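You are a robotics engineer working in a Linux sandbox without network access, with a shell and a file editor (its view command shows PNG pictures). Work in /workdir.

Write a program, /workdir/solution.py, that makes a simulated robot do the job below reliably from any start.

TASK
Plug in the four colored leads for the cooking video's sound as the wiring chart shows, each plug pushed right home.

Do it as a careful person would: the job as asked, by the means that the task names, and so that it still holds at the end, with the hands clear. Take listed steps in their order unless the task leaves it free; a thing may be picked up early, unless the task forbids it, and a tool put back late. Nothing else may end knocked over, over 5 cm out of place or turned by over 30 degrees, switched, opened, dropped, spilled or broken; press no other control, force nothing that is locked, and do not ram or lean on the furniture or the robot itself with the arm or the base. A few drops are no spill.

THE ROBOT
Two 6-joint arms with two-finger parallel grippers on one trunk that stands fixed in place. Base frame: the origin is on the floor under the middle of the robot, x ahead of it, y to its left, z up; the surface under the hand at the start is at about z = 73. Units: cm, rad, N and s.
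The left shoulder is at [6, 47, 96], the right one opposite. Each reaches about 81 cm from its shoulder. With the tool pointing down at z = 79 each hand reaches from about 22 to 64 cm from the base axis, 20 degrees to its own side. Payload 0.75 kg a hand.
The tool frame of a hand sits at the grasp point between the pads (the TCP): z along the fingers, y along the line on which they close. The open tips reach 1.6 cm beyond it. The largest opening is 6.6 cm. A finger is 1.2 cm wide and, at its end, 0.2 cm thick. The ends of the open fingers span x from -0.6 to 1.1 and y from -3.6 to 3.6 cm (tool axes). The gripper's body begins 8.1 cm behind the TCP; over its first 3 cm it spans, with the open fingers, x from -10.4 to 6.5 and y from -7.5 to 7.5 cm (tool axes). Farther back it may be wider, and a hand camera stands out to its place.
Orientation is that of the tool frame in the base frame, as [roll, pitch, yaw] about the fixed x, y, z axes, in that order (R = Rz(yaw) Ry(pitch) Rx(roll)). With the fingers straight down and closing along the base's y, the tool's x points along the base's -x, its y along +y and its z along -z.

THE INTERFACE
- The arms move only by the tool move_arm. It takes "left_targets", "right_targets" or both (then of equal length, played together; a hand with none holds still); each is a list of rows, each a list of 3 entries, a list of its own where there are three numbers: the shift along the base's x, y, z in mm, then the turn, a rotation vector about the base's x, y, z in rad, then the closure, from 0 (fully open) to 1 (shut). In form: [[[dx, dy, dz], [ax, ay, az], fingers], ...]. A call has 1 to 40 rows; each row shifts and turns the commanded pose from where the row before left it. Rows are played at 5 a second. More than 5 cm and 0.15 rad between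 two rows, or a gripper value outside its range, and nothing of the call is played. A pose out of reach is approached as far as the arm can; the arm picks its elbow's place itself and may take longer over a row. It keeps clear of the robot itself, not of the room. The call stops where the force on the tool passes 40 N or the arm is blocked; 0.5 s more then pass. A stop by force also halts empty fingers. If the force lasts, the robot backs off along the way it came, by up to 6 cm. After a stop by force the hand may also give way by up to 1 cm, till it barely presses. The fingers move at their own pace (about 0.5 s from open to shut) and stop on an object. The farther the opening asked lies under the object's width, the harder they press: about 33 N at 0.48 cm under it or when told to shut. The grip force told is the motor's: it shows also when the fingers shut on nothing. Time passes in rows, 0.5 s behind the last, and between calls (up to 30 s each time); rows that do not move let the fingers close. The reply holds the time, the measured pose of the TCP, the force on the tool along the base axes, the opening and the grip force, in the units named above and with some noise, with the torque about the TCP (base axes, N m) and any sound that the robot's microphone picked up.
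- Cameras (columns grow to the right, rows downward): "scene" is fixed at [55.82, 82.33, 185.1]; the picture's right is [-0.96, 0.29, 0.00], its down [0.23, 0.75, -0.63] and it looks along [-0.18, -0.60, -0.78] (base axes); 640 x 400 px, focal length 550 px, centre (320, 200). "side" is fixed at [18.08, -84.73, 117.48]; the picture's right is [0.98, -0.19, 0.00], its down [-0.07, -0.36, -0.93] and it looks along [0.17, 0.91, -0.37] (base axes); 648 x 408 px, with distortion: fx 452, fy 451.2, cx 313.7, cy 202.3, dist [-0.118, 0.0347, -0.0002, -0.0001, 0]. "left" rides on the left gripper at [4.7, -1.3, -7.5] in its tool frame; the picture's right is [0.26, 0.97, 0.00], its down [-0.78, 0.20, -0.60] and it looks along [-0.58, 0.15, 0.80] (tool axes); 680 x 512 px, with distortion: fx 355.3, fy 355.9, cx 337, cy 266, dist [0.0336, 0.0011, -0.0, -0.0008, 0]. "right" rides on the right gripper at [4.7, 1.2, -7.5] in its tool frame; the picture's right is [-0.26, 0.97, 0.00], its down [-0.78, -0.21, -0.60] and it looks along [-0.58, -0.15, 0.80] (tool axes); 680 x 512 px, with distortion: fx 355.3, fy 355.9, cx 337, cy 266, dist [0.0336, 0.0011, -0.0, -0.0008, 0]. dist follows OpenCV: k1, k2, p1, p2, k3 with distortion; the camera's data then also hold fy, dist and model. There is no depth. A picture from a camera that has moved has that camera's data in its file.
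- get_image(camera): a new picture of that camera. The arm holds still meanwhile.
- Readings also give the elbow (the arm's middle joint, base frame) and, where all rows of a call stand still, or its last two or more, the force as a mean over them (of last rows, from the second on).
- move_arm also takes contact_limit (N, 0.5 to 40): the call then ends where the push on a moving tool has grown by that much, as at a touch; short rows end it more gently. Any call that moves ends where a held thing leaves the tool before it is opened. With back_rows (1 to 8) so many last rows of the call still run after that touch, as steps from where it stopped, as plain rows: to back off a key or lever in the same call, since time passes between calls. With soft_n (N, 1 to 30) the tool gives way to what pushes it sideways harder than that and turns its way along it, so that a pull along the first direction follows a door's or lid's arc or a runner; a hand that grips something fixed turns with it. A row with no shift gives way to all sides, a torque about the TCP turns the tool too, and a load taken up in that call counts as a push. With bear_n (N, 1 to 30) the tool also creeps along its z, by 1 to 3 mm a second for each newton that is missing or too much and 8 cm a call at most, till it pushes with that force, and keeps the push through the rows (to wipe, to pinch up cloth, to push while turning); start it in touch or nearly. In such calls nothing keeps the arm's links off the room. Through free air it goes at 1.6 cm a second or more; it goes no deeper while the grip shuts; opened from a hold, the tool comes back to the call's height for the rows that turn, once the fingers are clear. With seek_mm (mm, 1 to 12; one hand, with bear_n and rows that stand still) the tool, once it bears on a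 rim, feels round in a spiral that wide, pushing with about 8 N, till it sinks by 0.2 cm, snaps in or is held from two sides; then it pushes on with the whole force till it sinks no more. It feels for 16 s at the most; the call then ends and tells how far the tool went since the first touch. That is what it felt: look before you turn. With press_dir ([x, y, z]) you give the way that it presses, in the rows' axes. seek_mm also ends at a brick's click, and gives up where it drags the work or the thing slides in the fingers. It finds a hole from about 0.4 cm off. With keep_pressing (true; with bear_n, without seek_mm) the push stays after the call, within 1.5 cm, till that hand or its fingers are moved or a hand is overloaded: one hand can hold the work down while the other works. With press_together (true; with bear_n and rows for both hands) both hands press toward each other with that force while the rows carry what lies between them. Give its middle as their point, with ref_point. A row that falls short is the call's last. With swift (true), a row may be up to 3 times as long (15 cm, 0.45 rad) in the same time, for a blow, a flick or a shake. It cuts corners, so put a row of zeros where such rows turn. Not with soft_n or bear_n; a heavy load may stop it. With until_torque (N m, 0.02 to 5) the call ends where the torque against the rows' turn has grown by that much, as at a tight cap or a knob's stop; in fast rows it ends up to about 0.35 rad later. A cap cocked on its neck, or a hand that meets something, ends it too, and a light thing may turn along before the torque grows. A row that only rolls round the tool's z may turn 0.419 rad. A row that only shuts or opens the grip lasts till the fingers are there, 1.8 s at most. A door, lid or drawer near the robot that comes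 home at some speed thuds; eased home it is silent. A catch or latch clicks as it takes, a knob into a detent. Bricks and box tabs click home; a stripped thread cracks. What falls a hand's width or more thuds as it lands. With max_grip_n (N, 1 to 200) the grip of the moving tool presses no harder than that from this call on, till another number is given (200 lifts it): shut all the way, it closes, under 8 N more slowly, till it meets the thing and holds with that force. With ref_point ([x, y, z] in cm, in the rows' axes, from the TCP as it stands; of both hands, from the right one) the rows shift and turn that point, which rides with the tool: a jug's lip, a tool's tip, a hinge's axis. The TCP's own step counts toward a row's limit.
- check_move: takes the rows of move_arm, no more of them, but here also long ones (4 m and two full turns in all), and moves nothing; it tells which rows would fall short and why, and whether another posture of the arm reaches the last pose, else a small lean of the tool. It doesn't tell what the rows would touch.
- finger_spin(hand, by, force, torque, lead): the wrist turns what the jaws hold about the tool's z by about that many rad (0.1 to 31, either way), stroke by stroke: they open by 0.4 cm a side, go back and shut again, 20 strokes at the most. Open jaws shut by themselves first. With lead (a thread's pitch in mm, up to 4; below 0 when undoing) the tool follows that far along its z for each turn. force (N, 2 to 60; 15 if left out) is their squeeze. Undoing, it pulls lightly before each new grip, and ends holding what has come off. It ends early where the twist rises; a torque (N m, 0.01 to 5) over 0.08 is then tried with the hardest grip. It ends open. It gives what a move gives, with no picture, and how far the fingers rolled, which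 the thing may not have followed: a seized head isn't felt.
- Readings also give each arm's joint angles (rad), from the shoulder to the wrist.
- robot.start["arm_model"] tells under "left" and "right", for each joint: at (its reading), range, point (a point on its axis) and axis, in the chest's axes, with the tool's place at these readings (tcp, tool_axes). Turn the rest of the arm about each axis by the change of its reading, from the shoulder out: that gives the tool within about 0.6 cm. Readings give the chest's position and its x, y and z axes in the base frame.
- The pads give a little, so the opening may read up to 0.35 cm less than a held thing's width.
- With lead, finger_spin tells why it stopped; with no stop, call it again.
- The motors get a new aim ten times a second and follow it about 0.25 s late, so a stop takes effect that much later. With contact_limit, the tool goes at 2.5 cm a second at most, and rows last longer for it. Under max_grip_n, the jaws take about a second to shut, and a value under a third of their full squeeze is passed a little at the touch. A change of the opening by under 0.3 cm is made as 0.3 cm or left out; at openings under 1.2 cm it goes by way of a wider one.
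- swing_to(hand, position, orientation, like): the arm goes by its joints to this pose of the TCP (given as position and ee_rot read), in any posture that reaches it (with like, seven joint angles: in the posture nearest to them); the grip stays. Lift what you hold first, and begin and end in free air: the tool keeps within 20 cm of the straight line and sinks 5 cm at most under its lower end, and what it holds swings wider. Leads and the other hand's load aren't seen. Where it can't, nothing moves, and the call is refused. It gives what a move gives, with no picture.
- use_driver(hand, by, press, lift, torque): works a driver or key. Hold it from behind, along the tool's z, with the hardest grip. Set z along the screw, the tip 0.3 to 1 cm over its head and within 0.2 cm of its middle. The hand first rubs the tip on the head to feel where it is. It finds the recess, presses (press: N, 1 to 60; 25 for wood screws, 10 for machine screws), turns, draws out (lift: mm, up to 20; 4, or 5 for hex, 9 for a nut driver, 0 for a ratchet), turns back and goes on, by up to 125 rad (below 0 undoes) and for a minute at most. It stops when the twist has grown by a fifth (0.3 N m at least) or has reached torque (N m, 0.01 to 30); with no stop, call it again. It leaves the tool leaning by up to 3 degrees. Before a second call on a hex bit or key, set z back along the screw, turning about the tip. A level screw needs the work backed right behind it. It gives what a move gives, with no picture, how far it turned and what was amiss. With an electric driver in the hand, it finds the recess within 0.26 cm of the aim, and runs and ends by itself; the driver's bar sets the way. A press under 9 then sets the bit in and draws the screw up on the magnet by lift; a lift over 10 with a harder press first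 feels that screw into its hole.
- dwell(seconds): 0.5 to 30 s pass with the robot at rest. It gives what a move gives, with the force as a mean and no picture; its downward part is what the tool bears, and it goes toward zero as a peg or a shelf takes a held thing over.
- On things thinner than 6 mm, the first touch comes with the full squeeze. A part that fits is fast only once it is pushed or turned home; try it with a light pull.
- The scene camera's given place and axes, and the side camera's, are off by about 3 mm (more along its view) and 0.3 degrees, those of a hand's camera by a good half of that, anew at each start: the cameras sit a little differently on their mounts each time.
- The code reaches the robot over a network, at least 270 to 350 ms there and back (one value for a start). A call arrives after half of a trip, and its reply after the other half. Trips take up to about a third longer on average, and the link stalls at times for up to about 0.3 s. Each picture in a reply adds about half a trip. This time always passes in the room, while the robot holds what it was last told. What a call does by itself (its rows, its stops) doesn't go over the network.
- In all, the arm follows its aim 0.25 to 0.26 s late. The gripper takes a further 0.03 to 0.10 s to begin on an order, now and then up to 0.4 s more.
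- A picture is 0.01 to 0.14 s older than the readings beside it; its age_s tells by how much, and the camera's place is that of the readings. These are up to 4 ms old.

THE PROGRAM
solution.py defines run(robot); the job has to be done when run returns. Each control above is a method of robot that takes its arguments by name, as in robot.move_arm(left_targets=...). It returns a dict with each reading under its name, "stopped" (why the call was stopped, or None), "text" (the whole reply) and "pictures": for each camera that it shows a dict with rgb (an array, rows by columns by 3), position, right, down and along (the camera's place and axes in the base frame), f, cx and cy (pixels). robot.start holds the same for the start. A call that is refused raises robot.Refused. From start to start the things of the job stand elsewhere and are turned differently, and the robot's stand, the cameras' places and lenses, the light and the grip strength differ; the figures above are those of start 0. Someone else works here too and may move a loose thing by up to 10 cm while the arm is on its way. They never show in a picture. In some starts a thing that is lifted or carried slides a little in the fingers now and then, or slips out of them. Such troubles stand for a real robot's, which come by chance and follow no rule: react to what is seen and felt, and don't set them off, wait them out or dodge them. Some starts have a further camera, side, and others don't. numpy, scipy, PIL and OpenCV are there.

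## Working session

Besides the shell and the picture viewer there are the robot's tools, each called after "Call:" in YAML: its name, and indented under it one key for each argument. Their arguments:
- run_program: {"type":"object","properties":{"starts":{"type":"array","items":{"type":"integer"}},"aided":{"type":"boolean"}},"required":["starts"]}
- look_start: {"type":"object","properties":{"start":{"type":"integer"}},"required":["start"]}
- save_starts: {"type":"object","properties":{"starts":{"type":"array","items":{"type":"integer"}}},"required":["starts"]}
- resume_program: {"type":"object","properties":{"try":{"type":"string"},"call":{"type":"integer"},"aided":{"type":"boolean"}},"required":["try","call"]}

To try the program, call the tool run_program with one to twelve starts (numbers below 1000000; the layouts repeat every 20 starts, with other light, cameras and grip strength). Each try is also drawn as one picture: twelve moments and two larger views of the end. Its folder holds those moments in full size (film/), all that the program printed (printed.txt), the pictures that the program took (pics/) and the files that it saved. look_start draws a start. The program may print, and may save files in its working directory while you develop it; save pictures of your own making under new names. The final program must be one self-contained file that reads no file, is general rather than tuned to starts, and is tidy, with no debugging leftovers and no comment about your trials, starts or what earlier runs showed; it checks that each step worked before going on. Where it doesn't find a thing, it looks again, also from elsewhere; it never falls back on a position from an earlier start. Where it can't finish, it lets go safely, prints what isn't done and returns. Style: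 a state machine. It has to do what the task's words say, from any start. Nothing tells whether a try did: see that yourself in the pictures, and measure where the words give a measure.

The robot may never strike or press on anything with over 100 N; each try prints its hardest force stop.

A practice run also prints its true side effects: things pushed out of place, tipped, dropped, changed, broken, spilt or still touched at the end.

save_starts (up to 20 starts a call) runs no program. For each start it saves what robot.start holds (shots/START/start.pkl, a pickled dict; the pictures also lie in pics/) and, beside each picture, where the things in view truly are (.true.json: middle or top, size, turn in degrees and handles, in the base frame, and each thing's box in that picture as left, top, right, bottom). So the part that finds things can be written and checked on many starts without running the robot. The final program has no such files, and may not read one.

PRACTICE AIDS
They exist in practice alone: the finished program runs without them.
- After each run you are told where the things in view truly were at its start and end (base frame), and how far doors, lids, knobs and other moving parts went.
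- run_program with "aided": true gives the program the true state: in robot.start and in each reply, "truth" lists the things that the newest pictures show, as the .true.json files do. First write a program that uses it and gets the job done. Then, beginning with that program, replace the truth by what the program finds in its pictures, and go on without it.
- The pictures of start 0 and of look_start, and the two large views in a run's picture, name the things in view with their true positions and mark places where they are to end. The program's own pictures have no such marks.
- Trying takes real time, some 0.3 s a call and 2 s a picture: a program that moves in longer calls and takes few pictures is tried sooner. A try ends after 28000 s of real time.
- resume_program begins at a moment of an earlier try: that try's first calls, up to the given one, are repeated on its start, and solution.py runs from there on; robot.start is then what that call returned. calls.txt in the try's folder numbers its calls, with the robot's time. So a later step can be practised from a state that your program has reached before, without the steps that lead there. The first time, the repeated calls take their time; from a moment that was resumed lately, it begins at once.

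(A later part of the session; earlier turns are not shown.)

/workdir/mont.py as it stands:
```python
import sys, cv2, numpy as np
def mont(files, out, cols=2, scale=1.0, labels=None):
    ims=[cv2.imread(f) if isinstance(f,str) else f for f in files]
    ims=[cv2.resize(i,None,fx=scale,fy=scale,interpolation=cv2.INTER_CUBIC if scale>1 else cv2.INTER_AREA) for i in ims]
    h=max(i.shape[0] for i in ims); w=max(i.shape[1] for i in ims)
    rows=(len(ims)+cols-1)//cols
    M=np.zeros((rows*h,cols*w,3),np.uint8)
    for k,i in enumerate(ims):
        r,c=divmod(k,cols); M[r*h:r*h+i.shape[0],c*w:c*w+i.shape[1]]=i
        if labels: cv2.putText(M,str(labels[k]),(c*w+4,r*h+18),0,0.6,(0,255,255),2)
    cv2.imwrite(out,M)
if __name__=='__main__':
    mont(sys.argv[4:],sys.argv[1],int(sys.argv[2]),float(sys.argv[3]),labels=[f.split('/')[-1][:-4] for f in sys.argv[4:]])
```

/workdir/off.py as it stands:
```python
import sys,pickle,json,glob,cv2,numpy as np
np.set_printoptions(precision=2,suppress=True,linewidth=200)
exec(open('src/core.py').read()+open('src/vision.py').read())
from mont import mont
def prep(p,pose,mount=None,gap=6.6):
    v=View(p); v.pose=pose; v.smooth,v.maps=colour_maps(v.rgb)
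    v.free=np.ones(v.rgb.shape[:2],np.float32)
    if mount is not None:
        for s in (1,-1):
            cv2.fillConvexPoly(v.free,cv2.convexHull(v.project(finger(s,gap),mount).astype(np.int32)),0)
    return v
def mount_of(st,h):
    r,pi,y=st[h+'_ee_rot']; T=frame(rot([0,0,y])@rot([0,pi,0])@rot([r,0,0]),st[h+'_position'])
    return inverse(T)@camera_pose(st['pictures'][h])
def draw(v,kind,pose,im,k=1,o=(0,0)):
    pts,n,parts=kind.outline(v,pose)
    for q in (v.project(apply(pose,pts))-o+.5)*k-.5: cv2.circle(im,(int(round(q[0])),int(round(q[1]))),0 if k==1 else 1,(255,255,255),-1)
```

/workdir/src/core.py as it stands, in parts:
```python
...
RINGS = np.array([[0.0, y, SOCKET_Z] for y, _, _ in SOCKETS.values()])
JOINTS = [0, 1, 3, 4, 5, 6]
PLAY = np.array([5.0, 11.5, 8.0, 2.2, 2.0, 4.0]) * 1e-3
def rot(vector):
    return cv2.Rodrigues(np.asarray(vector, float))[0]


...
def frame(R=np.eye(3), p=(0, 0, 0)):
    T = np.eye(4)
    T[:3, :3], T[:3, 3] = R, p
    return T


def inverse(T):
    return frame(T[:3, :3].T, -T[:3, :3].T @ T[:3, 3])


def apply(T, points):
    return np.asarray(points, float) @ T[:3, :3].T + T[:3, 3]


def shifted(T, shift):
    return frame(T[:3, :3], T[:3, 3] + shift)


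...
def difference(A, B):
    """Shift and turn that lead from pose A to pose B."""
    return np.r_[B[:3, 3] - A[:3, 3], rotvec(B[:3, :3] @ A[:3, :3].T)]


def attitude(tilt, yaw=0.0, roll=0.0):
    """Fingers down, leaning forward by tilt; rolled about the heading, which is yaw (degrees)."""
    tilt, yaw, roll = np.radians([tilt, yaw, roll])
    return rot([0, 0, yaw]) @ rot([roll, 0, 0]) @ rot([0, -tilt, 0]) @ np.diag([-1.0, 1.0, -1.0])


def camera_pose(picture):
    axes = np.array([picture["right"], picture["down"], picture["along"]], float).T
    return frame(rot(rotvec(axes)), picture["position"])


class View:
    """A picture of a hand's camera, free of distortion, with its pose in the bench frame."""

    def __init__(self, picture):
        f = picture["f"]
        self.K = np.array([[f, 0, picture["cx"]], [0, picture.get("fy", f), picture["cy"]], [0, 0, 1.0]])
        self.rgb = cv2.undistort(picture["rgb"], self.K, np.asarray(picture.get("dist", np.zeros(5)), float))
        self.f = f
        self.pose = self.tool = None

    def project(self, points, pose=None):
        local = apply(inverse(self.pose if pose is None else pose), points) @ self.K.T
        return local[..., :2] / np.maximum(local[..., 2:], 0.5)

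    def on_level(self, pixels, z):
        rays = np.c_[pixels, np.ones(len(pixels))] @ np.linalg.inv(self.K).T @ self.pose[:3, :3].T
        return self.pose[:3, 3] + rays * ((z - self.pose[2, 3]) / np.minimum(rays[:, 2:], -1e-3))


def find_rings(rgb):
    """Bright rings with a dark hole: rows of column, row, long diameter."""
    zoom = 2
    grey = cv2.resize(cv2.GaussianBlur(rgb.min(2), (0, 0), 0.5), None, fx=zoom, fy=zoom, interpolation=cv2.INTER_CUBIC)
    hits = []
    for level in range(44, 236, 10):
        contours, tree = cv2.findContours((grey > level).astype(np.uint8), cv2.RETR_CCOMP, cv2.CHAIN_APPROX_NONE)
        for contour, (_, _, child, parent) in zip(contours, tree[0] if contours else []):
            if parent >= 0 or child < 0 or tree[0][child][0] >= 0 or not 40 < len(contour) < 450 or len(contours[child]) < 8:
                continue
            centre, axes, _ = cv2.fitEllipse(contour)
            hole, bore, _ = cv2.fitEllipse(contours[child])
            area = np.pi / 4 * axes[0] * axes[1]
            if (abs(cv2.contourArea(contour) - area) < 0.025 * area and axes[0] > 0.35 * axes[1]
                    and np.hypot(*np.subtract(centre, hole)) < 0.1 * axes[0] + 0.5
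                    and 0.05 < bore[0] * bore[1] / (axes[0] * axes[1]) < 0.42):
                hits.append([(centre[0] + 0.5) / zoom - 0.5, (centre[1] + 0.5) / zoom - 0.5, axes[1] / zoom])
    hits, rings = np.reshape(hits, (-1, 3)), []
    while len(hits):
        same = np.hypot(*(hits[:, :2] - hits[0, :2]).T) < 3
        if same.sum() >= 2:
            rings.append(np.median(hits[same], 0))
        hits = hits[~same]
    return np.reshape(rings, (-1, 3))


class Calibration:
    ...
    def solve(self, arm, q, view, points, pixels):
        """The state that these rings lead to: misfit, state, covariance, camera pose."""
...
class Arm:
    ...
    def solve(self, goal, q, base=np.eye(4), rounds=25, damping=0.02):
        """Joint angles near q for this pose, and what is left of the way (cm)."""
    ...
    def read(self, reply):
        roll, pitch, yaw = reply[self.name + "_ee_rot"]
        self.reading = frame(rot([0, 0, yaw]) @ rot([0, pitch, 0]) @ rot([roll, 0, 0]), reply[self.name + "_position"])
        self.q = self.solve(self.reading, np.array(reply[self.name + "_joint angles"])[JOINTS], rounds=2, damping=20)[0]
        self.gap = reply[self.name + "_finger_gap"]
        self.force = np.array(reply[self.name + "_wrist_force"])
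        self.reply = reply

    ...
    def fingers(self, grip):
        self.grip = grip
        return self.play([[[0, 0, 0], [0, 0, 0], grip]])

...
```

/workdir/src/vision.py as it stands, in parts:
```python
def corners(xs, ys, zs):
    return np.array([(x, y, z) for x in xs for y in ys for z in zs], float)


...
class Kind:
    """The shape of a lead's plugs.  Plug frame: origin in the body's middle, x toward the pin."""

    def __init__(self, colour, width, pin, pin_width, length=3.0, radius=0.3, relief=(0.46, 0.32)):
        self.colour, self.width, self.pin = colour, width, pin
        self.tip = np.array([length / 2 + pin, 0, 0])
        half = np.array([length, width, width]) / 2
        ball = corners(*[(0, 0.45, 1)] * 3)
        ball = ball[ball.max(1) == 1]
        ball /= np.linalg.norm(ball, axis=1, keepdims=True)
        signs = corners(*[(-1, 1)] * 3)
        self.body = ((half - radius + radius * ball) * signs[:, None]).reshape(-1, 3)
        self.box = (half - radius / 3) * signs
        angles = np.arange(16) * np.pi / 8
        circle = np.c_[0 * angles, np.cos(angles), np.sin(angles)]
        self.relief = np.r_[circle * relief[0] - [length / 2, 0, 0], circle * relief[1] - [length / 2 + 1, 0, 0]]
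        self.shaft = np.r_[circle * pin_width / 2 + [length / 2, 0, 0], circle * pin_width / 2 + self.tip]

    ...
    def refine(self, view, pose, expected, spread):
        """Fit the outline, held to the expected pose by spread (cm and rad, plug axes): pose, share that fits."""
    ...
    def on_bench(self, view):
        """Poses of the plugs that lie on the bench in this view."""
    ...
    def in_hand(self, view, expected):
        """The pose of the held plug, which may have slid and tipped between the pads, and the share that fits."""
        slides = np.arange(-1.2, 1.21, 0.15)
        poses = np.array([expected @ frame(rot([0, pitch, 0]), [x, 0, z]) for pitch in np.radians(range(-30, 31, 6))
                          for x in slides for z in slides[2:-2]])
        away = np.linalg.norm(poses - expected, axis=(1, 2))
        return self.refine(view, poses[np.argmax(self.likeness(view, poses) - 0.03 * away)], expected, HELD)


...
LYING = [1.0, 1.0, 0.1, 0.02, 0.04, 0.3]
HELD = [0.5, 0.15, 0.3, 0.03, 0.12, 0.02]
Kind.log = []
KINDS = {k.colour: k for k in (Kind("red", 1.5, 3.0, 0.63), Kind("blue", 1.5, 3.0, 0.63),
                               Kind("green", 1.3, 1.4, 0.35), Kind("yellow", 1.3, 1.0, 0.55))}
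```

```bash
cd /workdir && cat > t1.py <<'E'
from off import *
import time
log=pickle.load(open('runs/003_start0/log.pkl','rb')); C,R=pickle.load(open('true0.pkl','rb'))
st=pickle.load(open('shots/0/start.pkl','rb'))
O=np.array([52.67,14,73.])
T=log[0]['truth']; ims=[]; errs=[]; t0=time.time(); logs=[]
truth={}
for r in log:
    for t in r['truth']:
        if 'plug' in t['name']: truth[(t['name'].split()[0],round(t['centre'][1]))]=t
for i,r in enumerate(log):
    h=list(r['pictures'])[0]
    v=prep(r['pictures'][h],frame(R[i],C[i]-O),mount_of(st,h))
    im=v.rgb[...,::-1].copy(); im[v.free==0,2]+=60
    for c,k in KINDS.items():
        for pose in k.on_bench(v):
            draw(v,k,pose,im)
            cen=apply(pose,[k.pin/2-.5,0,0])+O
            t=min((t for (cc,_),t in truth.items() if cc==c),key=lambda t:np.linalg.norm(cen-t['centre']))
            e=np.r_[cen-t['centre'],np.degrees(np.arctan2(pose[1,0],pose[0,0]))-t['yaw']-90]
            errs.append(e)
            if np.abs(e/[.3,.3,.3,5]).max()>1: print(i,c,e,np.round(Kind.log[-1],2))
    ims.append(cv2.rotate(im,cv2.ROTATE_180))
errs=np.array(errs); print(len(errs),np.median(errs,0),np.median(abs(errs),0),time.time()-t0)
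L=np.array(Kind.log); print(np.percentile(L,[0,5,25,50,100],axis=0))
mont([ims[i] for i in (0,5,12,25,33,40)],'v/a.png',3,.8,(0,5,12,25,33,40))
E
python3 t1.py
```

```text
Traceback (most recent call last):
  File "/workdir/t1.py", line 13, in <module>
    v=prep(r['pictures'][h],frame(R[i],C[i]-O),mount_of(st,h))
                                               ~~~~~~~~^^^^^^
  File "/workdir/off.py", line 13, in mount_of
    r,pi,y=st[h+'_ee_rot']; T=frame(rot([0,0,y])@rot([0,pi,0])@rot([r,0,0]),st[h+'_position'])
           ~~^^^^^^^^^^^^^
KeyError: 'scene_ee_rot'
```

View /workdir/v/a.png

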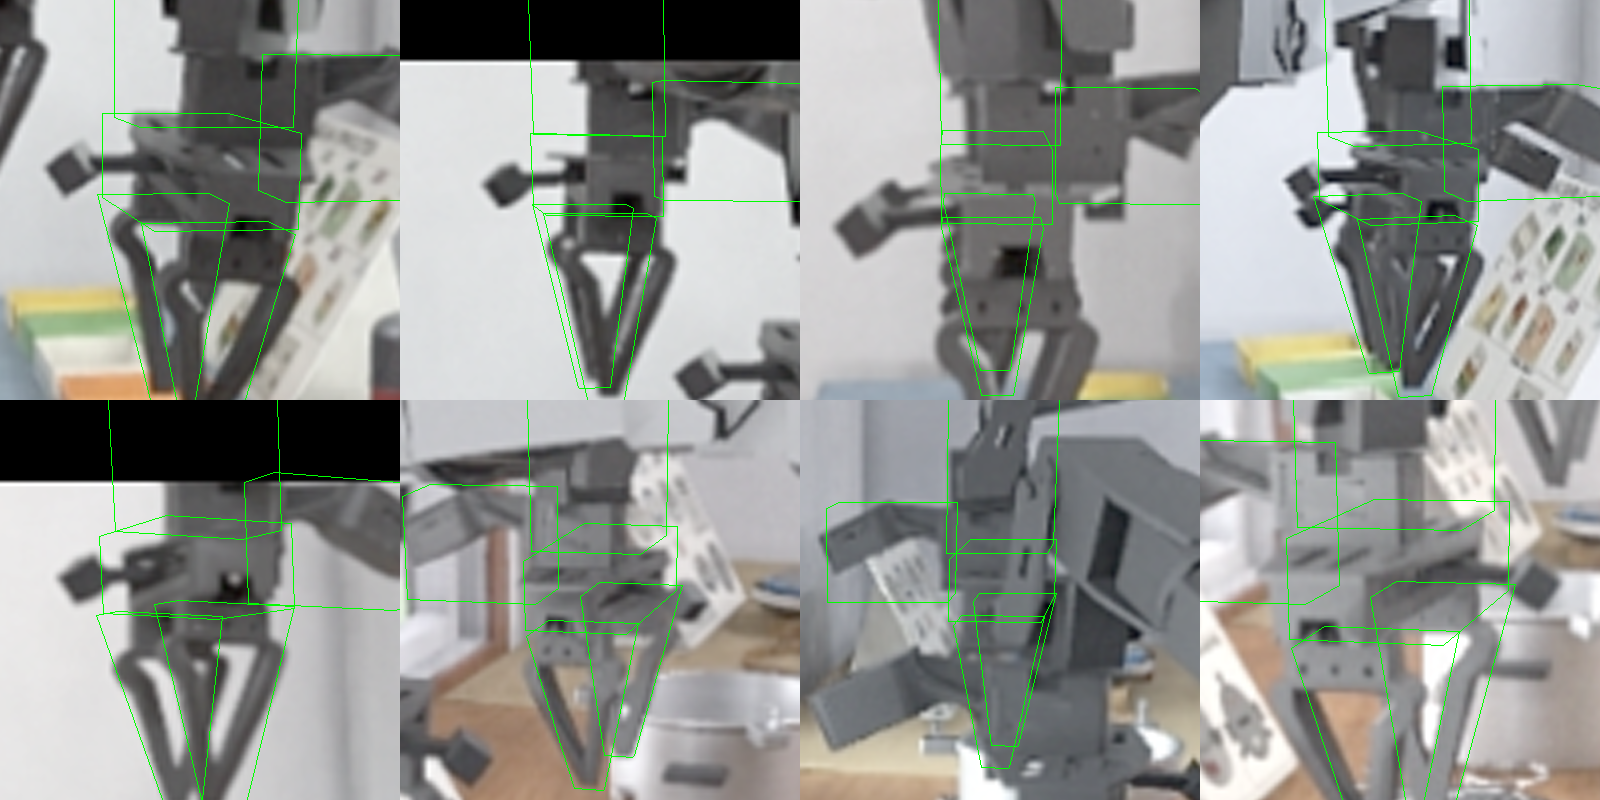

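```bash
cd /workdir && rm -f v/a.png && python3 - <<'E'
s=open('t1.py').read()
s=s.replace("for i,r in enumerate(log):\n    h=list(r['pictures'])[0]","for i,r in enumerate(log[1:] if len(log)>44 else log):\n    h=[k for k in r['pictures'] if k in('left','right')][0]")
s=s.replace("O=np.array","print(len(log),[list(r['pictures']) for r in log[:3]])\nO=np.array")
open('t1.py','w').write(s)
E
python3 t1.py
```

```text
45 [['scene', 'right', 'left', 'side'], ['left'], ['left']]
4 blue [  -1.94   -0.44    0.04 -180.56] [0.89 0.86 0.74]
19 red [ 0.33  0.01  0.02 -0.32] [0.87 0.5  0.64]
89 [-0.01  0.01  0.04 -0.55] [0.03 0.04 0.05 0.66] 8.456831693649292
[[0.61 0.04 0.37]
 [0.67 0.14 0.51]
 [0.79 0.81 0.74]
 [0.88 1.   0.89]
 [1.   1.   1.  ]]
```

View /workdir/v/a.png

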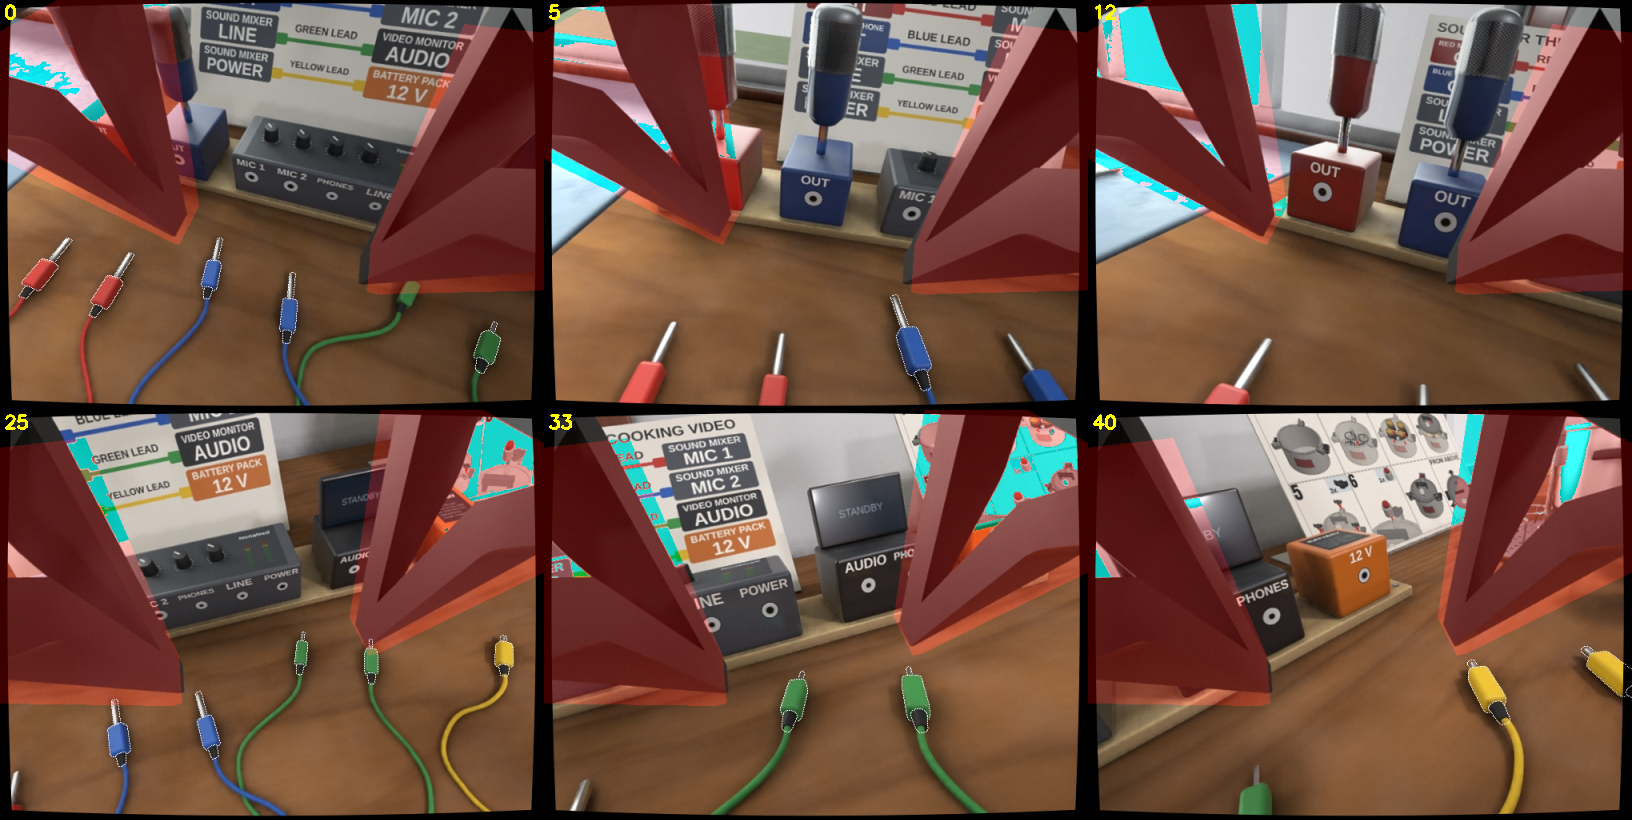

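```bash
cd /workdir && cat > t2.py <<'E'
from off import *
from scipy.optimize import least_squares
log=pickle.load(open('runs/003_start0/log.pkl','rb'))[1:]; C,R=pickle.load(open('true0.pkl','rb'))
st=pickle.load(open('shots/0/start.pkl','rb'))
O=np.array([52.67,14,73.])
obs={c:[] for c in KINDS}
for i,r in enumerate(log):
    h=[k for k in r['pictures'] if k in('left','right')][0]
    v=prep(r['pictures'][h],frame(R[i],C[i]-O),mount_of(st,h))
    for c,k in KINDS.items():
        for pose in k.on_bench(v):
            pose,sh=k.refine(v,pose,pose,[1,1,.003,.003,.003,.3])
            px,clear,parts,res=k.debug
            if sh>.9 and abs(pose[0,0])>0 and pose[0,0]>0: obs[c].append((v,pose,px[clear>.3],parts[clear>.3]))
def sd(pts,P):
    H=P[cv2.convexHull(P.astype(np.float32),returnPoints=False).ravel()]
    e=np.roll(H,-1,0)-H; l=np.linalg.norm(e,axis=1); k=l>1e-4; n=np.c_[e[:,1],-e[:,0]][k]/l[k,None]
    return (pts@n.T-(H[k]*n).sum(1)).max(1)
for c,k in KINDS.items():
    ob=obs[c]
    def f(p):
        K=Kind(c,p[0],p[1],p[2],p[3],p[4],p[5:7]); out=[]
        for j,(v,pose,px,parts) in enumerate(ob):
            d=p[8+3*j:11+3*j]; T=pose@frame(rot([0,0,d[2]]),[d[0],d[1],0])
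            for m,P in enumerate((K.body,K.relief,K.shaft)):
                if (parts==m).any(): out.append(sd(px[parts==m],v.project(apply(T,P)))-p[7])
        return np.concatenate(out)
    p=np.r_[k.width,k.pin,2*k.shaft[0,1],3,.3,.46,.32,0,np.zeros(3*len(ob))]
    s=least_squares(f,p,loss='cauchy',f_scale=.5,max_nfev=15)
    print(c,len(ob),np.round(s.x[:8],3).tolist(),np.median(abs(s.fun)))
E
python3 t2.py
cat > t3.py <<'E'
from off import *
st=pickle.load(open('shots/0/start.pkl','rb'))
ims=[]
for n,c,tilt in [(24,'blue',35),(27,'blue',35),(30,'blue',35),(34,'blue',35),(36,'blue',35),(55,'red',20),(57,'red',20),(62,'red',20),(73,'red',20),(107,'green',20),(109,'green',20),(115,'green',20),(125,'green',20),(143,'yellow',30),(145,'yellow',30),(150,'yellow',30),(160,'yellow',30)]:
    f=glob.glob(f'runs/005_start0/pics/{n:03d}_*.png')[0]; h=f.split('_')[-1][:-4]
    p=dict(st['pictures'][h]); p['rgb']=cv2.imread(f)[...,::-1].copy()
    M=mount_of(st,h); k=KINDS[c]
    v=prep(p,M)
    A=attitude(tilt); e=frame(A.T,np.array([.1,0,1.0])+A.T@[.3,0,-.2])
    pose,sh=k.in_hand(v,e)
    d=difference(np.eye(4),inverse(e)@pose)
    print(n,c,d*[1,1,1,57,57,57],'tip',apply(inverse(e)@pose,k.tip)-k.tip,round(sh,2),np.median(abs(k.debug[3])).round(2))
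    if n in(24,27,30,36,62,73,115,150):
        im=cv2.resize(v.rgb[100:300,260:420,::-1],None,fx=2.5,fy=2.5,interpolation=cv2.INTER_CUBIC); draw(v,k,pose,im,2.5,(260,100))
        ims.append(cv2.rotate(im,cv2.ROTATE_180))
mont(ims,'v/a.png',4,1)
E
python3 t3.py
```

```text
red 11 [1.537, 2.919, 0.561, 3.01, 0.327, 0.441, 0.308, -0.406] 0.15078612724811413
blue 20 [1.511, 2.896, 0.493, 2.99, 0.315, 0.41, 0.289, -0.032] 0.19030434978100175
green 32 [1.328, 1.336, 0.272, 3.003, 0.323, 0.427, 0.288, -0.116] 0.17051869456691549
yellow 13 [1.318, 0.897, 0.339, 2.973, 0.311, 0.415, 0.282, -0.046] 0.13708440452536053
24 blue [ 0.02  0.3  -0.13 -0.12  1.82 -0.53] tip [ 0.01  0.26 -0.28] 0.3 1.06
27 blue [-0.09  0.36 -0.42 -0.08  6.23  0.48] tip [-0.11  0.4  -0.91] 0.35 1.09
30 blue [ 0.    0.32  0.19  0.59 -5.87  0.54] tip [-0.02  0.36  0.66] 0.33 1.22
34 blue [ 0.04  0.34  0.07  0.54 -3.62  0.63] tip [0.03 0.38 0.36] 0.31 1.36
36 blue [ 0.03  0.37 -0.23  0.39 -1.58 -1.24] tip [ 0.03  0.27 -0.11] 0.79 0.8
55 red [-0.17  0.27 -0.07 -0.54  4.01  0.24] tip [-0.18  0.29 -0.39] 0.72 0.92
57 red [-0.11  0.28 -0.12 -0.69  3.21  0.  ] tip [-0.12  0.28 -0.38] 0.67 0.61
62 red [-0.09  0.29 -0.2  -0.4  -1.27  0.34] tip [-0.09  0.32 -0.1 ] 0.64 0.65
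73 red [-0.04  0.3  -0.23 -0.97 -3.24  0.13] tip [-0.05  0.31  0.03] 0.59 0.76
107 green [ 0.21 -0.15 -0.31  0.23 -2.85  0.25] tip [ 0.21 -0.14 -0.16] 0.6 0.72
109 green [ 0.36 -0.18 -0.4  -0.03 -4.86  0.71] tip [ 0.35 -0.14 -0.15] 0.67 0.45
115 green [ 0.21 -0.14 -0.16  0.09  3.23 -0.94] tip [ 0.21 -0.19 -0.33] 0.71 0.58
125 green [ 0.21 -0.14 -0.16 -0.35  3.81 -1.11] tip [ 0.2  -0.2  -0.35] 0.72 0.67
143 yellow [ 0.6  -0.2  -0.37  0.19 -3.01 -0.04] tip [ 0.6  -0.2  -0.24] 0.74 0.64
145 yellow [ 0.4  -0.14 -0.18  0.06  2.01 -0.78] tip [ 0.4  -0.18 -0.27] 0.69 1.35
150 yellow [ 0.36 -0.13 -0.16  0.24  2.78 -0.95] tip [ 0.36 -0.17 -0.28] 0.68 1.37
160 yellow [ 0.35 -0.13 -0.16  0.25  2.51 -0.87] tip [ 0.34 -0.17 -0.27] 0.66 1.31
```

```bash
cd /workdir && python3 - <<'E'
s=open('src/vision.py').read()
s=s.replace('''        slides = np.arange(-1.2, 1.21, 0.15)
        poses = np.array([expected @ frame(rot([0, pitch, 0]), [x, 0, z]) for pitch in np.radians(range(-30, 31, 6))
                          for x in slides for z in slides[2:-2]])
''','''        shifts = corners(np.arange(-1.2, 1.21, 0.15), np.arange(-0.6, 0.61, 0.1), np.arange(-0.9, 0.91, 0.3))
        poses = np.repeat([frame(rot([0, pitch, 0])) for pitch in np.radians(range(-24, 25, 6))], len(shifts), 0)
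        poses[:, :3, 3] = np.tile(shifts, (len(poses) // len(shifts), 1))
        poses = expected @ poses
''').replace("HELD = [0.5, 0.15, 0.3,","HELD = [0.5, 0.3, 0.3,").replace("radius=0.3, relief=(0.46, 0.32)","radius=0.31, relief=(0.42, 0.29)")
s=s.replace('Kind("red", 1.5, 3.0, 0.63), Kind("blue", 1.5, 3.0, 0.63)','Kind("red", 1.5, 3.0, 0.55), Kind("blue", 1.5, 3.0, 0.55)').replace('1.4, 0.35)','1.4, 0.3)').replace('1.0, 0.55))','1.0, 0.4))')
open('src/vision.py','w').write(s)
E
python3 t3.py
```

```text
24 blue [ 0.35  0.39 -0.28  0.42  2.39 -0.19] tip [ 0.34  0.38 -0.46] 0.45 1.01
27 blue [-0.16  0.34 -0.2  -1.02  1.92 -0.14] tip [-0.16  0.32 -0.35] 0.55 0.4
30 blue [-0.13  0.33  0.1   0.65 -8.51 -0.32] tip [-0.18  0.31  0.76] 0.46 0.78
34 blue [-0.13  0.35 -0.14  0.77 -0.66  0.06] tip [-0.13  0.35 -0.09] 0.82 0.42
36 blue [-0.16  0.32 -0.13  0.14 -0.25 -0.48] tip [-0.16  0.28 -0.11] 0.77 0.4
55 red [-0.4   0.23  0.09  0.33  4.58  0.02] tip [-0.41  0.23 -0.27] 0.8 0.72
57 red [-0.35  0.26 -0.02 -0.28 -0.48 -0.68] tip [-0.35  0.21  0.01] 0.89 0.36
62 red [-0.28  0.27 -0.14 -0.35 -6.32 -0.88] tip [-0.31  0.2   0.36] 0.84 0.3
73 red [-0.29  0.27 -0.13 -0.66 -6.53 -0.87] tip [-0.32  0.2   0.38] 0.85 0.33
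107 green [-0.03 -0.11 -0.   -0.09  4.81 -0.93] tip [-0.04 -0.16 -0.25] 0.66 0.91
109 green [ 0.09 -0.14 -0.09 -0.59  2.65 -0.48] tip [ 0.09 -0.16 -0.23] 0.77 0.81
115 green [-0.03 -0.13 -0.08 -0.25 -1.12 -0.37] tip [-0.03 -0.15 -0.02] 0.86 0.32
125 green [-0.02 -0.13 -0.08 -0.17 -1.16 -0.23] tip [-0.02 -0.14 -0.03] 0.84 0.27
143 yellow [ 0.1  -0.11 -0.09  0.07  0.09 -0.12] tip [ 0.1  -0.12 -0.09] 0.73 0.33
145 yellow [ 0.18 -0.13 -0.15  0.52  0.43 -0.39] tip [ 0.18 -0.15 -0.17] 0.83 0.31
150 yellow [ 0.13 -0.11 -0.1   0.41 -0.19 -0.09] tip [ 0.13 -0.12 -0.09] 0.83 0.35
160 yellow [ 0.12 -0.11 -0.1   0.4  -0.12 -0.01] tip [ 0.12 -0.11 -0.09] 0.83 0.31
```

View /workdir/v/a.png

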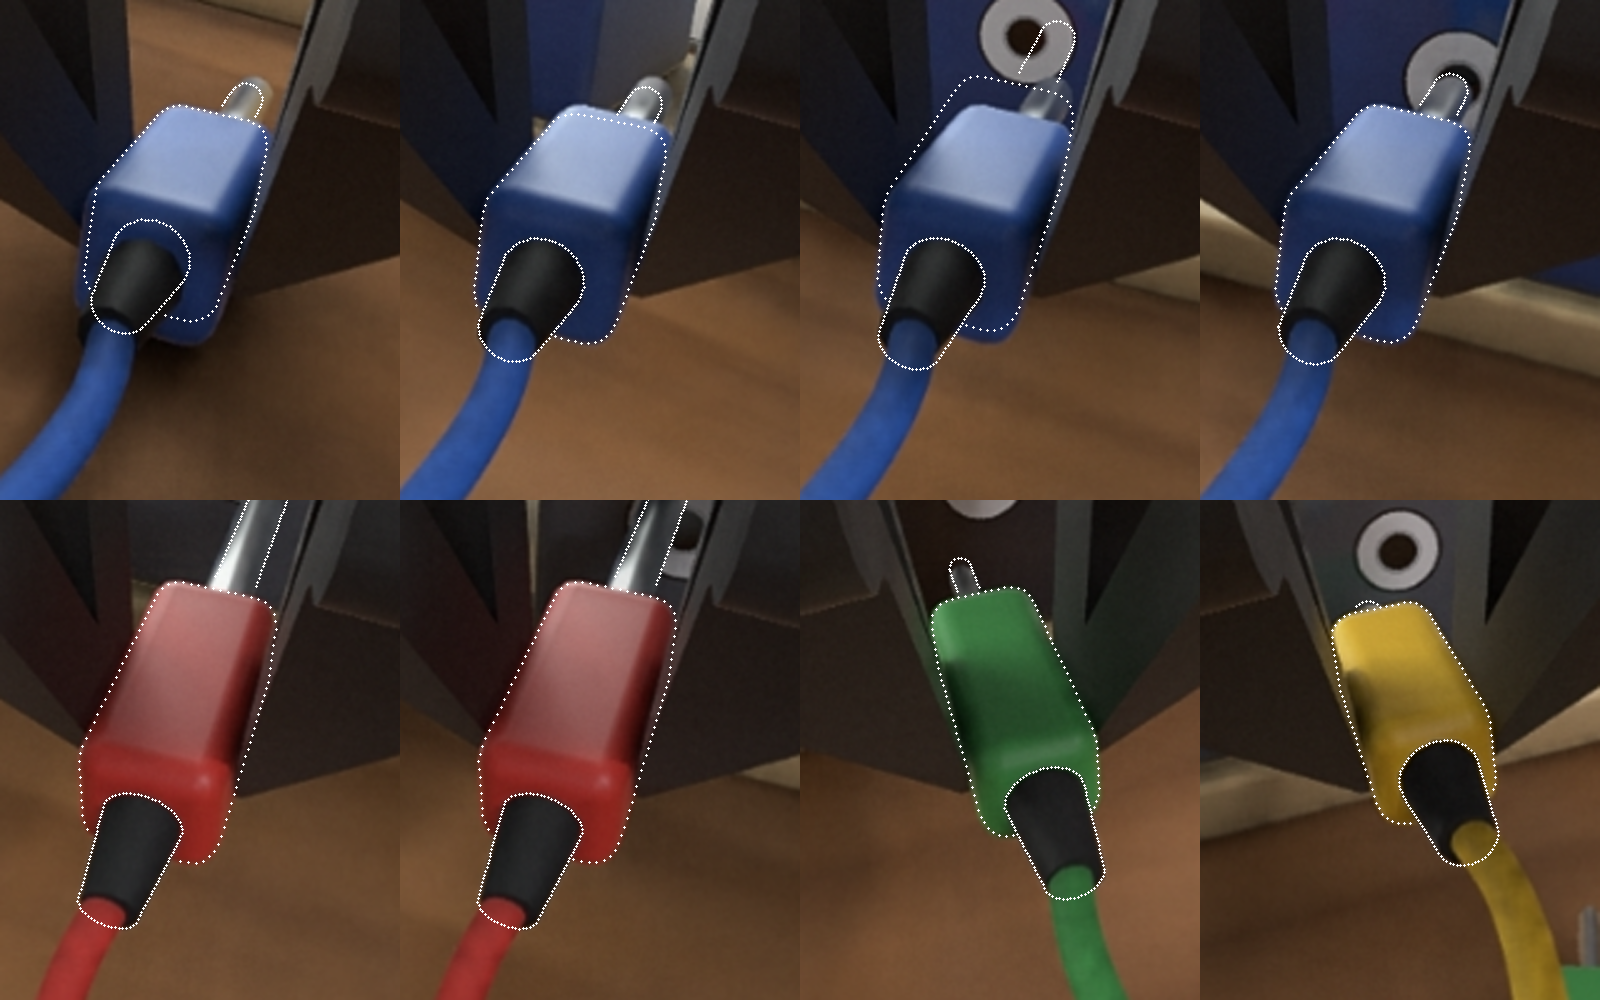

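```bash
cd /workdir && cat > src/vision.py <<'E'


def colour_margins(smooth):
    """By how much each pixel has each colour (above 0: it has it), with the wooden top as the reference."""
    logs = np.log(smooth + 8)
    chroma = logs[..., ::2] - logs[..., 1:2]
    few, wood = chroma[::4, ::4], WOOD
    for _ in range(4):
        near = np.linalg.norm(few - wood, axis=2) < 0.17
        if near.sum() > 200:
            wood = np.median(few[near], 0)
    red, blue = np.moveaxis(chroma - np.clip(wood - WOOD, -0.15, 0.15), 2, 0)
    brightness = float(np.median(smooth[::4, ::4, 0][near])) if near.any() else 120.0
    return {
        "red": np.minimum(red + 0.9 * blue - 0.3, red - 0.25),
        "blue": blue - red - 0.35,
        "green": np.minimum(-red - 0.15, -blue - 0.1),
        "yellow": np.minimum(-blue - 0.7 * red - 0.42, red + 0.2),
        "orange": np.minimum(red - 0.45, -blue - 0.3),
        "black": 0.55 - smooth.max(2) / brightness,
    }


def sample(image, pixels):
    grid = np.asarray(pixels, np.float32)
    values = cv2.remap(image, grid.reshape(len(grid), -1, 2), None, cv2.INTER_LINEAR, borderMode=cv2.BORDER_CONSTANT)
    return values.reshape(grid.shape[:-1] + image.shape[2:])


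class View:
    """A picture of a hand's camera, free of distortion, with its pose in the bench frame."""

    def __init__(self, picture, mount, gap):
        self.f = picture["f"]
        self.K = np.array([[self.f, 0, picture["cx"]], [0, picture.get("fy", self.f), picture["cy"]], [0, 0, 1.0]])
        distortion = np.asarray(picture.get("dist", np.zeros(5)), float)
        self.rgb = cv2.undistort(picture["rgb"], self.K, distortion)
        self.smooth = cv2.GaussianBlur(self.rgb.astype(np.float32), (0, 0), 0.8)
        self.margins = colour_margins(self.smooth)
        self.free = cv2.erode(cv2.undistort(np.ones(self.rgb.shape[:2], np.float32), self.K, distortion), np.ones((7, 7)), borderValue=0)
        for side in (1, -1):
            cv2.fillConvexPoly(self.free, cv2.convexHull(self.project(finger(side, gap), mount).astype(np.int32)), 0)
        self.pose = self.q = None

    def has(self, colour):
        return np.clip(0.5 + self.margins[colour] / 0.2, 0, 1)

    def tinged(self, colour):
        return np.clip(1 + self.margins[colour] / 0.22, 0, 1)

    def project(self, points, pose=None):
        local = apply(inverse(self.pose if pose is None else pose), points) @ self.K.T
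        return local[..., :2] / np.maximum(local[..., 2:], 0.5)

    def depth(self, points):
        return apply(inverse(self.pose), points)[..., 2]

    def shows(self, points):
        """Whether each point lies in the picture and clear of the fingers."""
        return sample(self.free, self.project(np.reshape(points, (-1, 3)))).ravel() > 0.9

    def on_level(self, pixels, z):
        rays = np.c_[pixels, np.ones(len(pixels))] @ np.linalg.inv(self.K).T @ self.pose[:3, :3].T
        return self.pose[:3, 3] + rays * ((z - self.pose[2, 3]) / np.minimum(rays[:, 2:], -1e-3))


class Plug:
    """The shape of a lead's plugs.  Plug frame: origin in the body's middle, x toward the pin."""

    LYING = [1.0, 1.0, 0.1, 0.02, 0.04, 0.3]
    HELD = [0.5, 0.3, 0.3, 0.02, 0.15, 0.015]
    SEATED = [1.0, 0.15, 0.05, 0.3, 0.02, 0.02]

    def __init__(self, colour, width, pin, pin_width):
        self.colour, self.width, self.pin = colour, width, pin
        half, radius = np.array([3.0, width, width]) / 2, 0.31
        self.tip = np.array([half[0] + pin, 0, 0])
        ball = corners(*[(0, 0.45, 1)] * 3)
        ball = ball[ball.max(1) == 1]
        ball /= np.linalg.norm(ball, axis=1, keepdims=True)
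        signs = corners(*[(-1, 1)] * 3)
        angles = np.arange(16) * np.pi / 8
        circle = np.c_[0 * angles, np.cos(angles), np.sin(angles)]
        self.box = (half - radius / 3) * signs
        self.parts = [((half - radius + radius * ball) * signs[:, None]).reshape(-1, 3),
                      np.r_[circle * 0.42 - [half[0], 0, 0], circle * 0.29 - [half[0] + 1, 0, 0]],
                      np.r_[circle * pin_width / 2 + [half[0], 0, 0], circle * pin_width / 2 + self.tip]]

    def outline(self, view, pose, held):
        """Points on the visible outlines of body (0), black sleeve (1) and pin (2), their normals and parts."""
        hulls, rows = [], []
        for part in self.parts:
            pixels = view.project(apply(pose, part)).astype(np.float32)
            order = cv2.convexHull(pixels, returnPoints=False).ravel()
            hulls.append((part[np.r_[order, order[0]]], pixels[np.r_[order, order[0]]]))
        eye = apply(inverse(pose), view.pose[:3, 3])
        covers = [1, None, 0] if eye[0] < 0 else [2, 0, None]
        for k, ((points, pixels), cover) in enumerate(zip(hulls, covers)):
            steps = np.diff(pixels, axis=0)
            lengths = np.linalg.norm(steps, axis=1) + 1e-6
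            along = np.r_[0, np.cumsum(lengths)]
            s = np.arange(0, along[-1], max(1.5, along[-1] / 120, view.f / view.depth(pose[:3, 3]) / 14))
            i = np.searchsorted(along, s, "right") - 1
            t = ((s - along[i]) / lengths[i])[:, None]
            on, normals = points[i] + t * (points[i + 1] - points[i]), (steps / lengths[:, None])[i, ::-1] * [1, -1]
            seen = np.array([cover is None or cv2.pointPolygonTest(hulls[cover][1], tuple(pixel), True) < -1.5
                             for pixel in (pixels[i] + t * steps[i]).tolist()])
            if held and k == 0:
                seen &= (on[:, 1] * np.sign(eye[1]) < 0.3) | (np.abs(on[:, 0]) > 1.17)
            rows.append(np.c_[on, normals, np.full(len(s), k)][seen])
        rows = np.concatenate(rows)
        return rows[:, :3], rows[:, 3:5], rows[:, 5].astype(int)

    def edge_strengths(self, view, pixels, normals, parts, reach):
        """Along each normal: the offsets, the slope of the picture, and how like the part's edge it is."""
        steps = np.arange(-reach - 2, reach + 2.1, 0.5)
        lines = pixels[:, None] + steps[:, None] * normals[:, None]
        colours, own, black = (sample(image, lines) for image in (view.smooth, view.tinged(self.colour), view.tinged("black")))
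        slope = np.linalg.norm(colours[:, 5:-3] - colours[:, 3:-5], axis=2)
        gates = np.stack([own[:, :-8] * (1 - 0.6 * own[:, 8:]),
                          black[:, :-8] * (colours[:, 8:].max(2) > colours[:, :-8].max(2)),
                          np.full(slope.shape, 0.6 if reach <= 3 else 0.0)])
        return steps[4:-4], slope, slope * gates[parts, np.arange(len(parts))]

    def refine(self, view, pose, expected, spread, reaches=(7, 5, 4, 3, 3)):
        """Fit the outline, tied to the expected pose by spread (cm and rad, plug axes): pose, share that fits."""
        stiffness = np.diag(1 / np.asarray(spread, float) ** 2)
        nudges = [frame(rot(d[3:]), d[:3]) for d in np.eye(6) * 1e-3]
        for reach in reaches:
            points, normals, parts = self.outline(view, pose, spread is self.HELD)
            pixels = view.project(apply(pose, points))
            steps, slope, strength = self.edge_strengths(view, pixels, normals, parts, reach)
            strength = strength[:, 1:-1] * (slope[:, 1:-1] >= np.maximum(slope[:, :-2], slope[:, 2:]))
            rows, best = np.arange(len(parts)), np.argmax(strength * np.exp(-(steps[1:-1] / reach) ** 2), 1)
            before, top, after = (slope[rows, best + k] for k in range(3))
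            offset = steps[1 + best] + 0.25 * np.clip((after - before) / np.maximum(2 * top - before - after, 1e-3), -1, 1)
            clear = np.clip((strength[rows, best] - 1.5) / 6, 0, 1)
            J = np.array([((view.project(apply(pose @ n, points)) - pixels) * normals).sum(1) for n in nudges]).T / 1e-3
            pull, d = difference(np.eye(4), inverse(pose) @ expected), np.zeros(6)
            for _ in range(5):
                weights = 0.5 * clear / (1 + ((offset - J @ d) / (reach / 2.5)) ** 2) ** 2
                d = np.linalg.solve(J.T * weights @ J + stiffness, J.T @ (weights * offset) + stiffness @ pull)
            pose = pose @ frame(rot(d[3:]), d[:3])
        self.debug = (pixels + normals * offset[:, None], clear, parts, offset - J @ d)
        return pose, np.mean(((np.abs(offset - J @ d) < 1.5) & (clear > 0.2))[parts < 2])

    def near(self, view, expected, spread):
        """The plug near an expected pose, held or seated, from where it may have slid or tipped: pose, share that fits."""
        held, span = spread is self.HELD, 45
        pitches = np.radians(range(-35, 36, 5)) if held else [0.0]
        slope_x, slope_y = (cv2.Sobel(view.smooth, cv2.CV_32F, k, 1 - k) / 8 for k in (1, 0))
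        maps = {}
        for k in range(16):
            n = np.array([np.cos(k * np.pi / 8), np.sin(k * np.pi / 8)], np.float32)
            edge = cv2.dilate(np.minimum(np.linalg.norm(slope_x * n[0] + slope_y * n[1], axis=2) / 14, 1), np.ones((3, 3)))
            for part, colour in enumerate((self.colour, "black")):
                inner = cv2.warpAffine(view.tinged(colour), np.c_[np.eye(2), 3 * n], edge.shape[::-1])
                maps[part, k] = np.pad(edge * inner, 2 * span)
        guesses, ray = [], expected[:3, 3] - view.pose[:3, 3]
        for pitch in pitches:
            for farther in (-0.05, 0.0, 0.05):
                pose = shifted(expected @ frame(rot([0, pitch, 0])), farther * ray)
                points, normals, parts = self.outline(view, pose, held)
                pixels = np.clip(np.round(view.project(apply(pose, points))), -span, np.add(view.free.shape[::-1], span - 1)).astype(int) + span
                ways = np.round(np.arctan2(normals[:, 1], normals[:, 0]) / (np.pi / 8)).astype(int) % 16
                score = np.mean([maps[part, way][v:v + 2 * span + 1, u:u + 2 * span + 1]
                                 for (u, v), way, part in zip(pixels, ways, parts) if part < 2], 0)
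                _, top, _, (u, v) = cv2.minMaxLoc(score)
                shift = view.pose[:3, :2] @ [u - span, v - span] * view.depth(pose[:3, 3]) / view.f
                guesses.append((top, shifted(pose, shift)))
        guesses.sort(key=lambda guess: -guess[0])
        return max((self.refine(view, pose, expected, spread, (5, 4, 3, 3, 3)) for _, pose in guesses[:4]), key=lambda fit: fit[1])

    def likeness(self, view, poses):
        """For each pose, how well the colours in the picture suit a plug there (1 at best)."""
        probes = np.r_[self.box, [[-1.9, 0, 0], [-2.2, 0, 0], [-3.0, 0, 0]]]
        pixels = view.project(probes @ np.swapaxes(poses[:, :3, :3], 1, 2) + poses[:, None, :3, 3])
        box, middle = pixels[:, :8], pixels[:, :8].mean(1, keepdims=True)
        angles = np.arange(16) * np.pi / 8
        outline = np.take_along_axis(box, np.argmax(box @ [np.cos(angles), np.sin(angles)], 1)[..., None], 1)
        sides = np.roll(outline, -1, 1) - outline
        weights = np.linalg.norm(sides, axis=2)
        weights = np.tile(weights / weights.sum(1, keepdims=True) / 3, 3)
        rim = np.concatenate([outline + k * sides for k in (0.17, 0.5, 0.83)], 1) - middle
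        own = view.has(self.colour)
        inside = (sample(own, middle + 0.8 * rim) + sample(own, middle + 0.4 * rim)) / 2
        body = (weights * (inside - sample(own, middle + 1.25 * rim))).sum(1)
        sleeve = sample(view.has("black") * (1 - own) * view.free, pixels[:, 8:10]).mean(1)
        return 0.75 * body + 0.17 * sleeve + 0.08 * sample(own, pixels[:, 10:])[:, 0]

    def on_bench(self, view):
        """The plugs that lie on the bench in this view: pairs of a pose and whether it is seen whole and fits."""
        mask = cv2.morphologyEx((view.margins[self.colour] > 0).astype(np.uint8), cv2.MORPH_CLOSE, np.ones((3, 3)))
        inset = cv2.distanceTransform(mask, cv2.DIST_L2, 5)
        rows, columns = np.nonzero(inset > 2.5)
        places = view.on_level(np.c_[columns, rows], self.width / 2)
        inset = inset[rows, columns] * view.depth(places) / view.f
        places = places[(inset > 0.4) & (inset < 1.3) & (np.abs(places[:, :2] - [-21, -10]) < [21, 65]).all(1)]
        places = np.unique(np.round(places[:, :2] / 0.3), axis=0)[:1000] * 0.3
        if not len(places):
            return []
        headings = np.array([frame(rot([0, 0, a]), [0, 0, self.width / 2]) for a in np.radians(range(0, 360, 12))])
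        poses = np.tile(headings, (len(places), 1, 1))
        poses[:, :2, 3] = np.repeat(places, len(headings), 0)
        scores, found = self.likeness(view, poses), []
        while scores.max() > 0.45 and len(found) < 4:
            guess = poses[np.argmax(scores)]
            pose, share = self.refine(view, guess, guess, self.LYING)
            self.log.append((scores.max(), share))
            sure = share > 0.55 and scores.max() > 0.6 and view.shows(apply(pose, [[-2.6, 0, 0], [0, 0, 0], [2.2, 0, 0]])).all()
            found.append((pose if sure else guess, sure))
            scores[(np.abs(apply(inverse(guess), poses[:, :3, 3])[:, :2]) < [2.8, 1.2]).all(1)] = 0
        return found


Plug.log = []
PLUGS = {plug.colour: plug for plug in (Plug("red", 1.5, 3.0, 0.58), Plug("blue", 1.5, 3.0, 0.58),
                                        Plug("green", 1.3, 1.4, 0.3), Plug("yellow", 1.3, 1.0, 0.45))}
E
python3 - <<'E'
s=open('/workdir/src/core.py').read()
a=s.index('class View:'); b=s.index('def find_rings')
s=s[:a]+'''def corners(xs, ys, zs):
    return np.array([(x, y, z) for x in xs for y in ys for z in zs], float)


def finger(side, gap):
    """Corners of one finger in the tool frame."""
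    inner = gap / 2
    return np.r_[corners((-0.6, 1.1), (inner, inner + 0.3), (1.6,)),
                 corners((-2.2, 2.7), (inner, inner + 2.2), (-5.0,))] * [1, side, 1]


'''+s[b:]
s=s.replace("JOINTS = [0,","WOOD = np.array([0.35, -0.38], np.float32)  # log(red / green) and log(blue / green) of the bench top\nJOINTS = [0,")
open('/workdir/src/core.py','w').write(s)
E
cat > off.py <<'E'
import sys,pickle,json,glob,cv2,time,numpy as np
np.set_printoptions(precision=2,suppress=True,linewidth=200)
exec(open('src/core.py').read()+open('src/vision.py').read())
from mont import mont
def prep(p,pose,mount,gap=6.6):
    v=View(p,mount,gap); v.pose=pose
    return v
def mount_of(st,h):
    r,pi,y=st[h+'_ee_rot']; T=frame(rot([0,0,y])@rot([0,pi,0])@rot([r,0,0]),st[h+'_position'])
    return inverse(T)@camera_pose(st['pictures'][h])
def draw(v,kind,pose,im,k=1,o=(0,0),held=False,col=(255,255,255)):
    pts,n,parts=kind.outline(v,pose,held)
    for q in (v.project(apply(pose,pts))-o+.5)*k-.5: cv2.circle(im,(int(round(q[0])),int(round(q[1]))),0 if k==1 else 1,col,-1)
E
sed -i 's/KINDS/PLUGS/; s/prep(p,M)/prep(p,M,M,1.4); t0=time.time()/; s/k.in_hand(v,e)/k.near(v,e,k.HELD)/; s/(260,100))/(260,100),True)/; s/\.round(2))/.round(2),round(time.time()-t0,1))/' t3.py && python3 t3.py
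```

```text
24 blue [-0.31  0.28 -0.07 -0.04  0.39 -0.94] tip [-0.31  0.2  -0.1 ] 0.84 0.35 0.7
27 blue [-0.24  0.29 -0.1  -0.2   0.26 -1.02] tip [-0.24  0.21 -0.12] 0.89 0.32 0.5
30 blue [-0.23  0.29 -0.09 -0.16 -0.03 -0.82] tip [-0.23  0.23 -0.09] 0.9 0.28 0.5
34 blue [-0.27  0.28 -0.08 -0.1   0.18 -0.89] tip [-0.27  0.21 -0.09] 0.89 0.32 0.6
36 blue [-0.26  0.29 -0.09  0.05  0.25 -0.66] tip [-0.26  0.24 -0.11] 0.89 0.38 0.6
55 red [-0.3   0.28 -0.08 -0.34 -2.1  -0.9 ] tip [-0.31  0.21  0.09] 0.82 0.41 0.4
57 red [-0.3   0.27 -0.08 -0.56 -2.27 -1.15] tip [-0.3   0.18  0.1 ] 0.9 0.29 0.5
62 red [-0.28  0.27 -0.14 -0.36 -6.33 -0.76] tip [-0.31  0.21  0.36] 0.9 0.25 0.6
73 red [-0.3   0.27 -0.12 -0.5  -6.37 -0.64] tip [-0.33  0.23  0.38] 0.89 0.31 0.4
107 green [-0.12 -0.11 -0.02  0.16  0.19 -0.34] tip [-0.12 -0.13 -0.03] 0.88 0.38 0.4
109 green [-0.06 -0.12 -0.05  0.13 -0.87 -0.15] tip [-0.06 -0.12 -0.  ] 0.88 0.27 0.5
115 green [-0.07 -0.12 -0.05 -0.07 -0.81 -0.29] tip [-0.07 -0.13 -0.  ] 0.94 0.29 0.5
125 green [-0.05 -0.12 -0.06 -0.04 -0.86 -0.24] tip [-0.05 -0.13 -0.01] 0.93 0.27 0.5
143 yellow [ 0.09 -0.11 -0.08  0.19  0.14 -0.13] tip [ 0.09 -0.12 -0.09] 0.86 0.33 0.5
145 yellow [ 0.14 -0.12 -0.11  0.4  -0.17 -0.  ] tip [ 0.14 -0.12 -0.1 ] 0.85 0.6 0.5
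150 yellow [ 0.12 -0.11 -0.1   0.21 -0.18 -0.09] tip [ 0.12 -0.12 -0.09] 0.87 0.28 0.5
160 yellow [ 0.12 -0.11 -0.1   0.17 -0.13 -0.1 ] tip [ 0.12 -0.12 -0.09] 0.87 0.25 0.5
```

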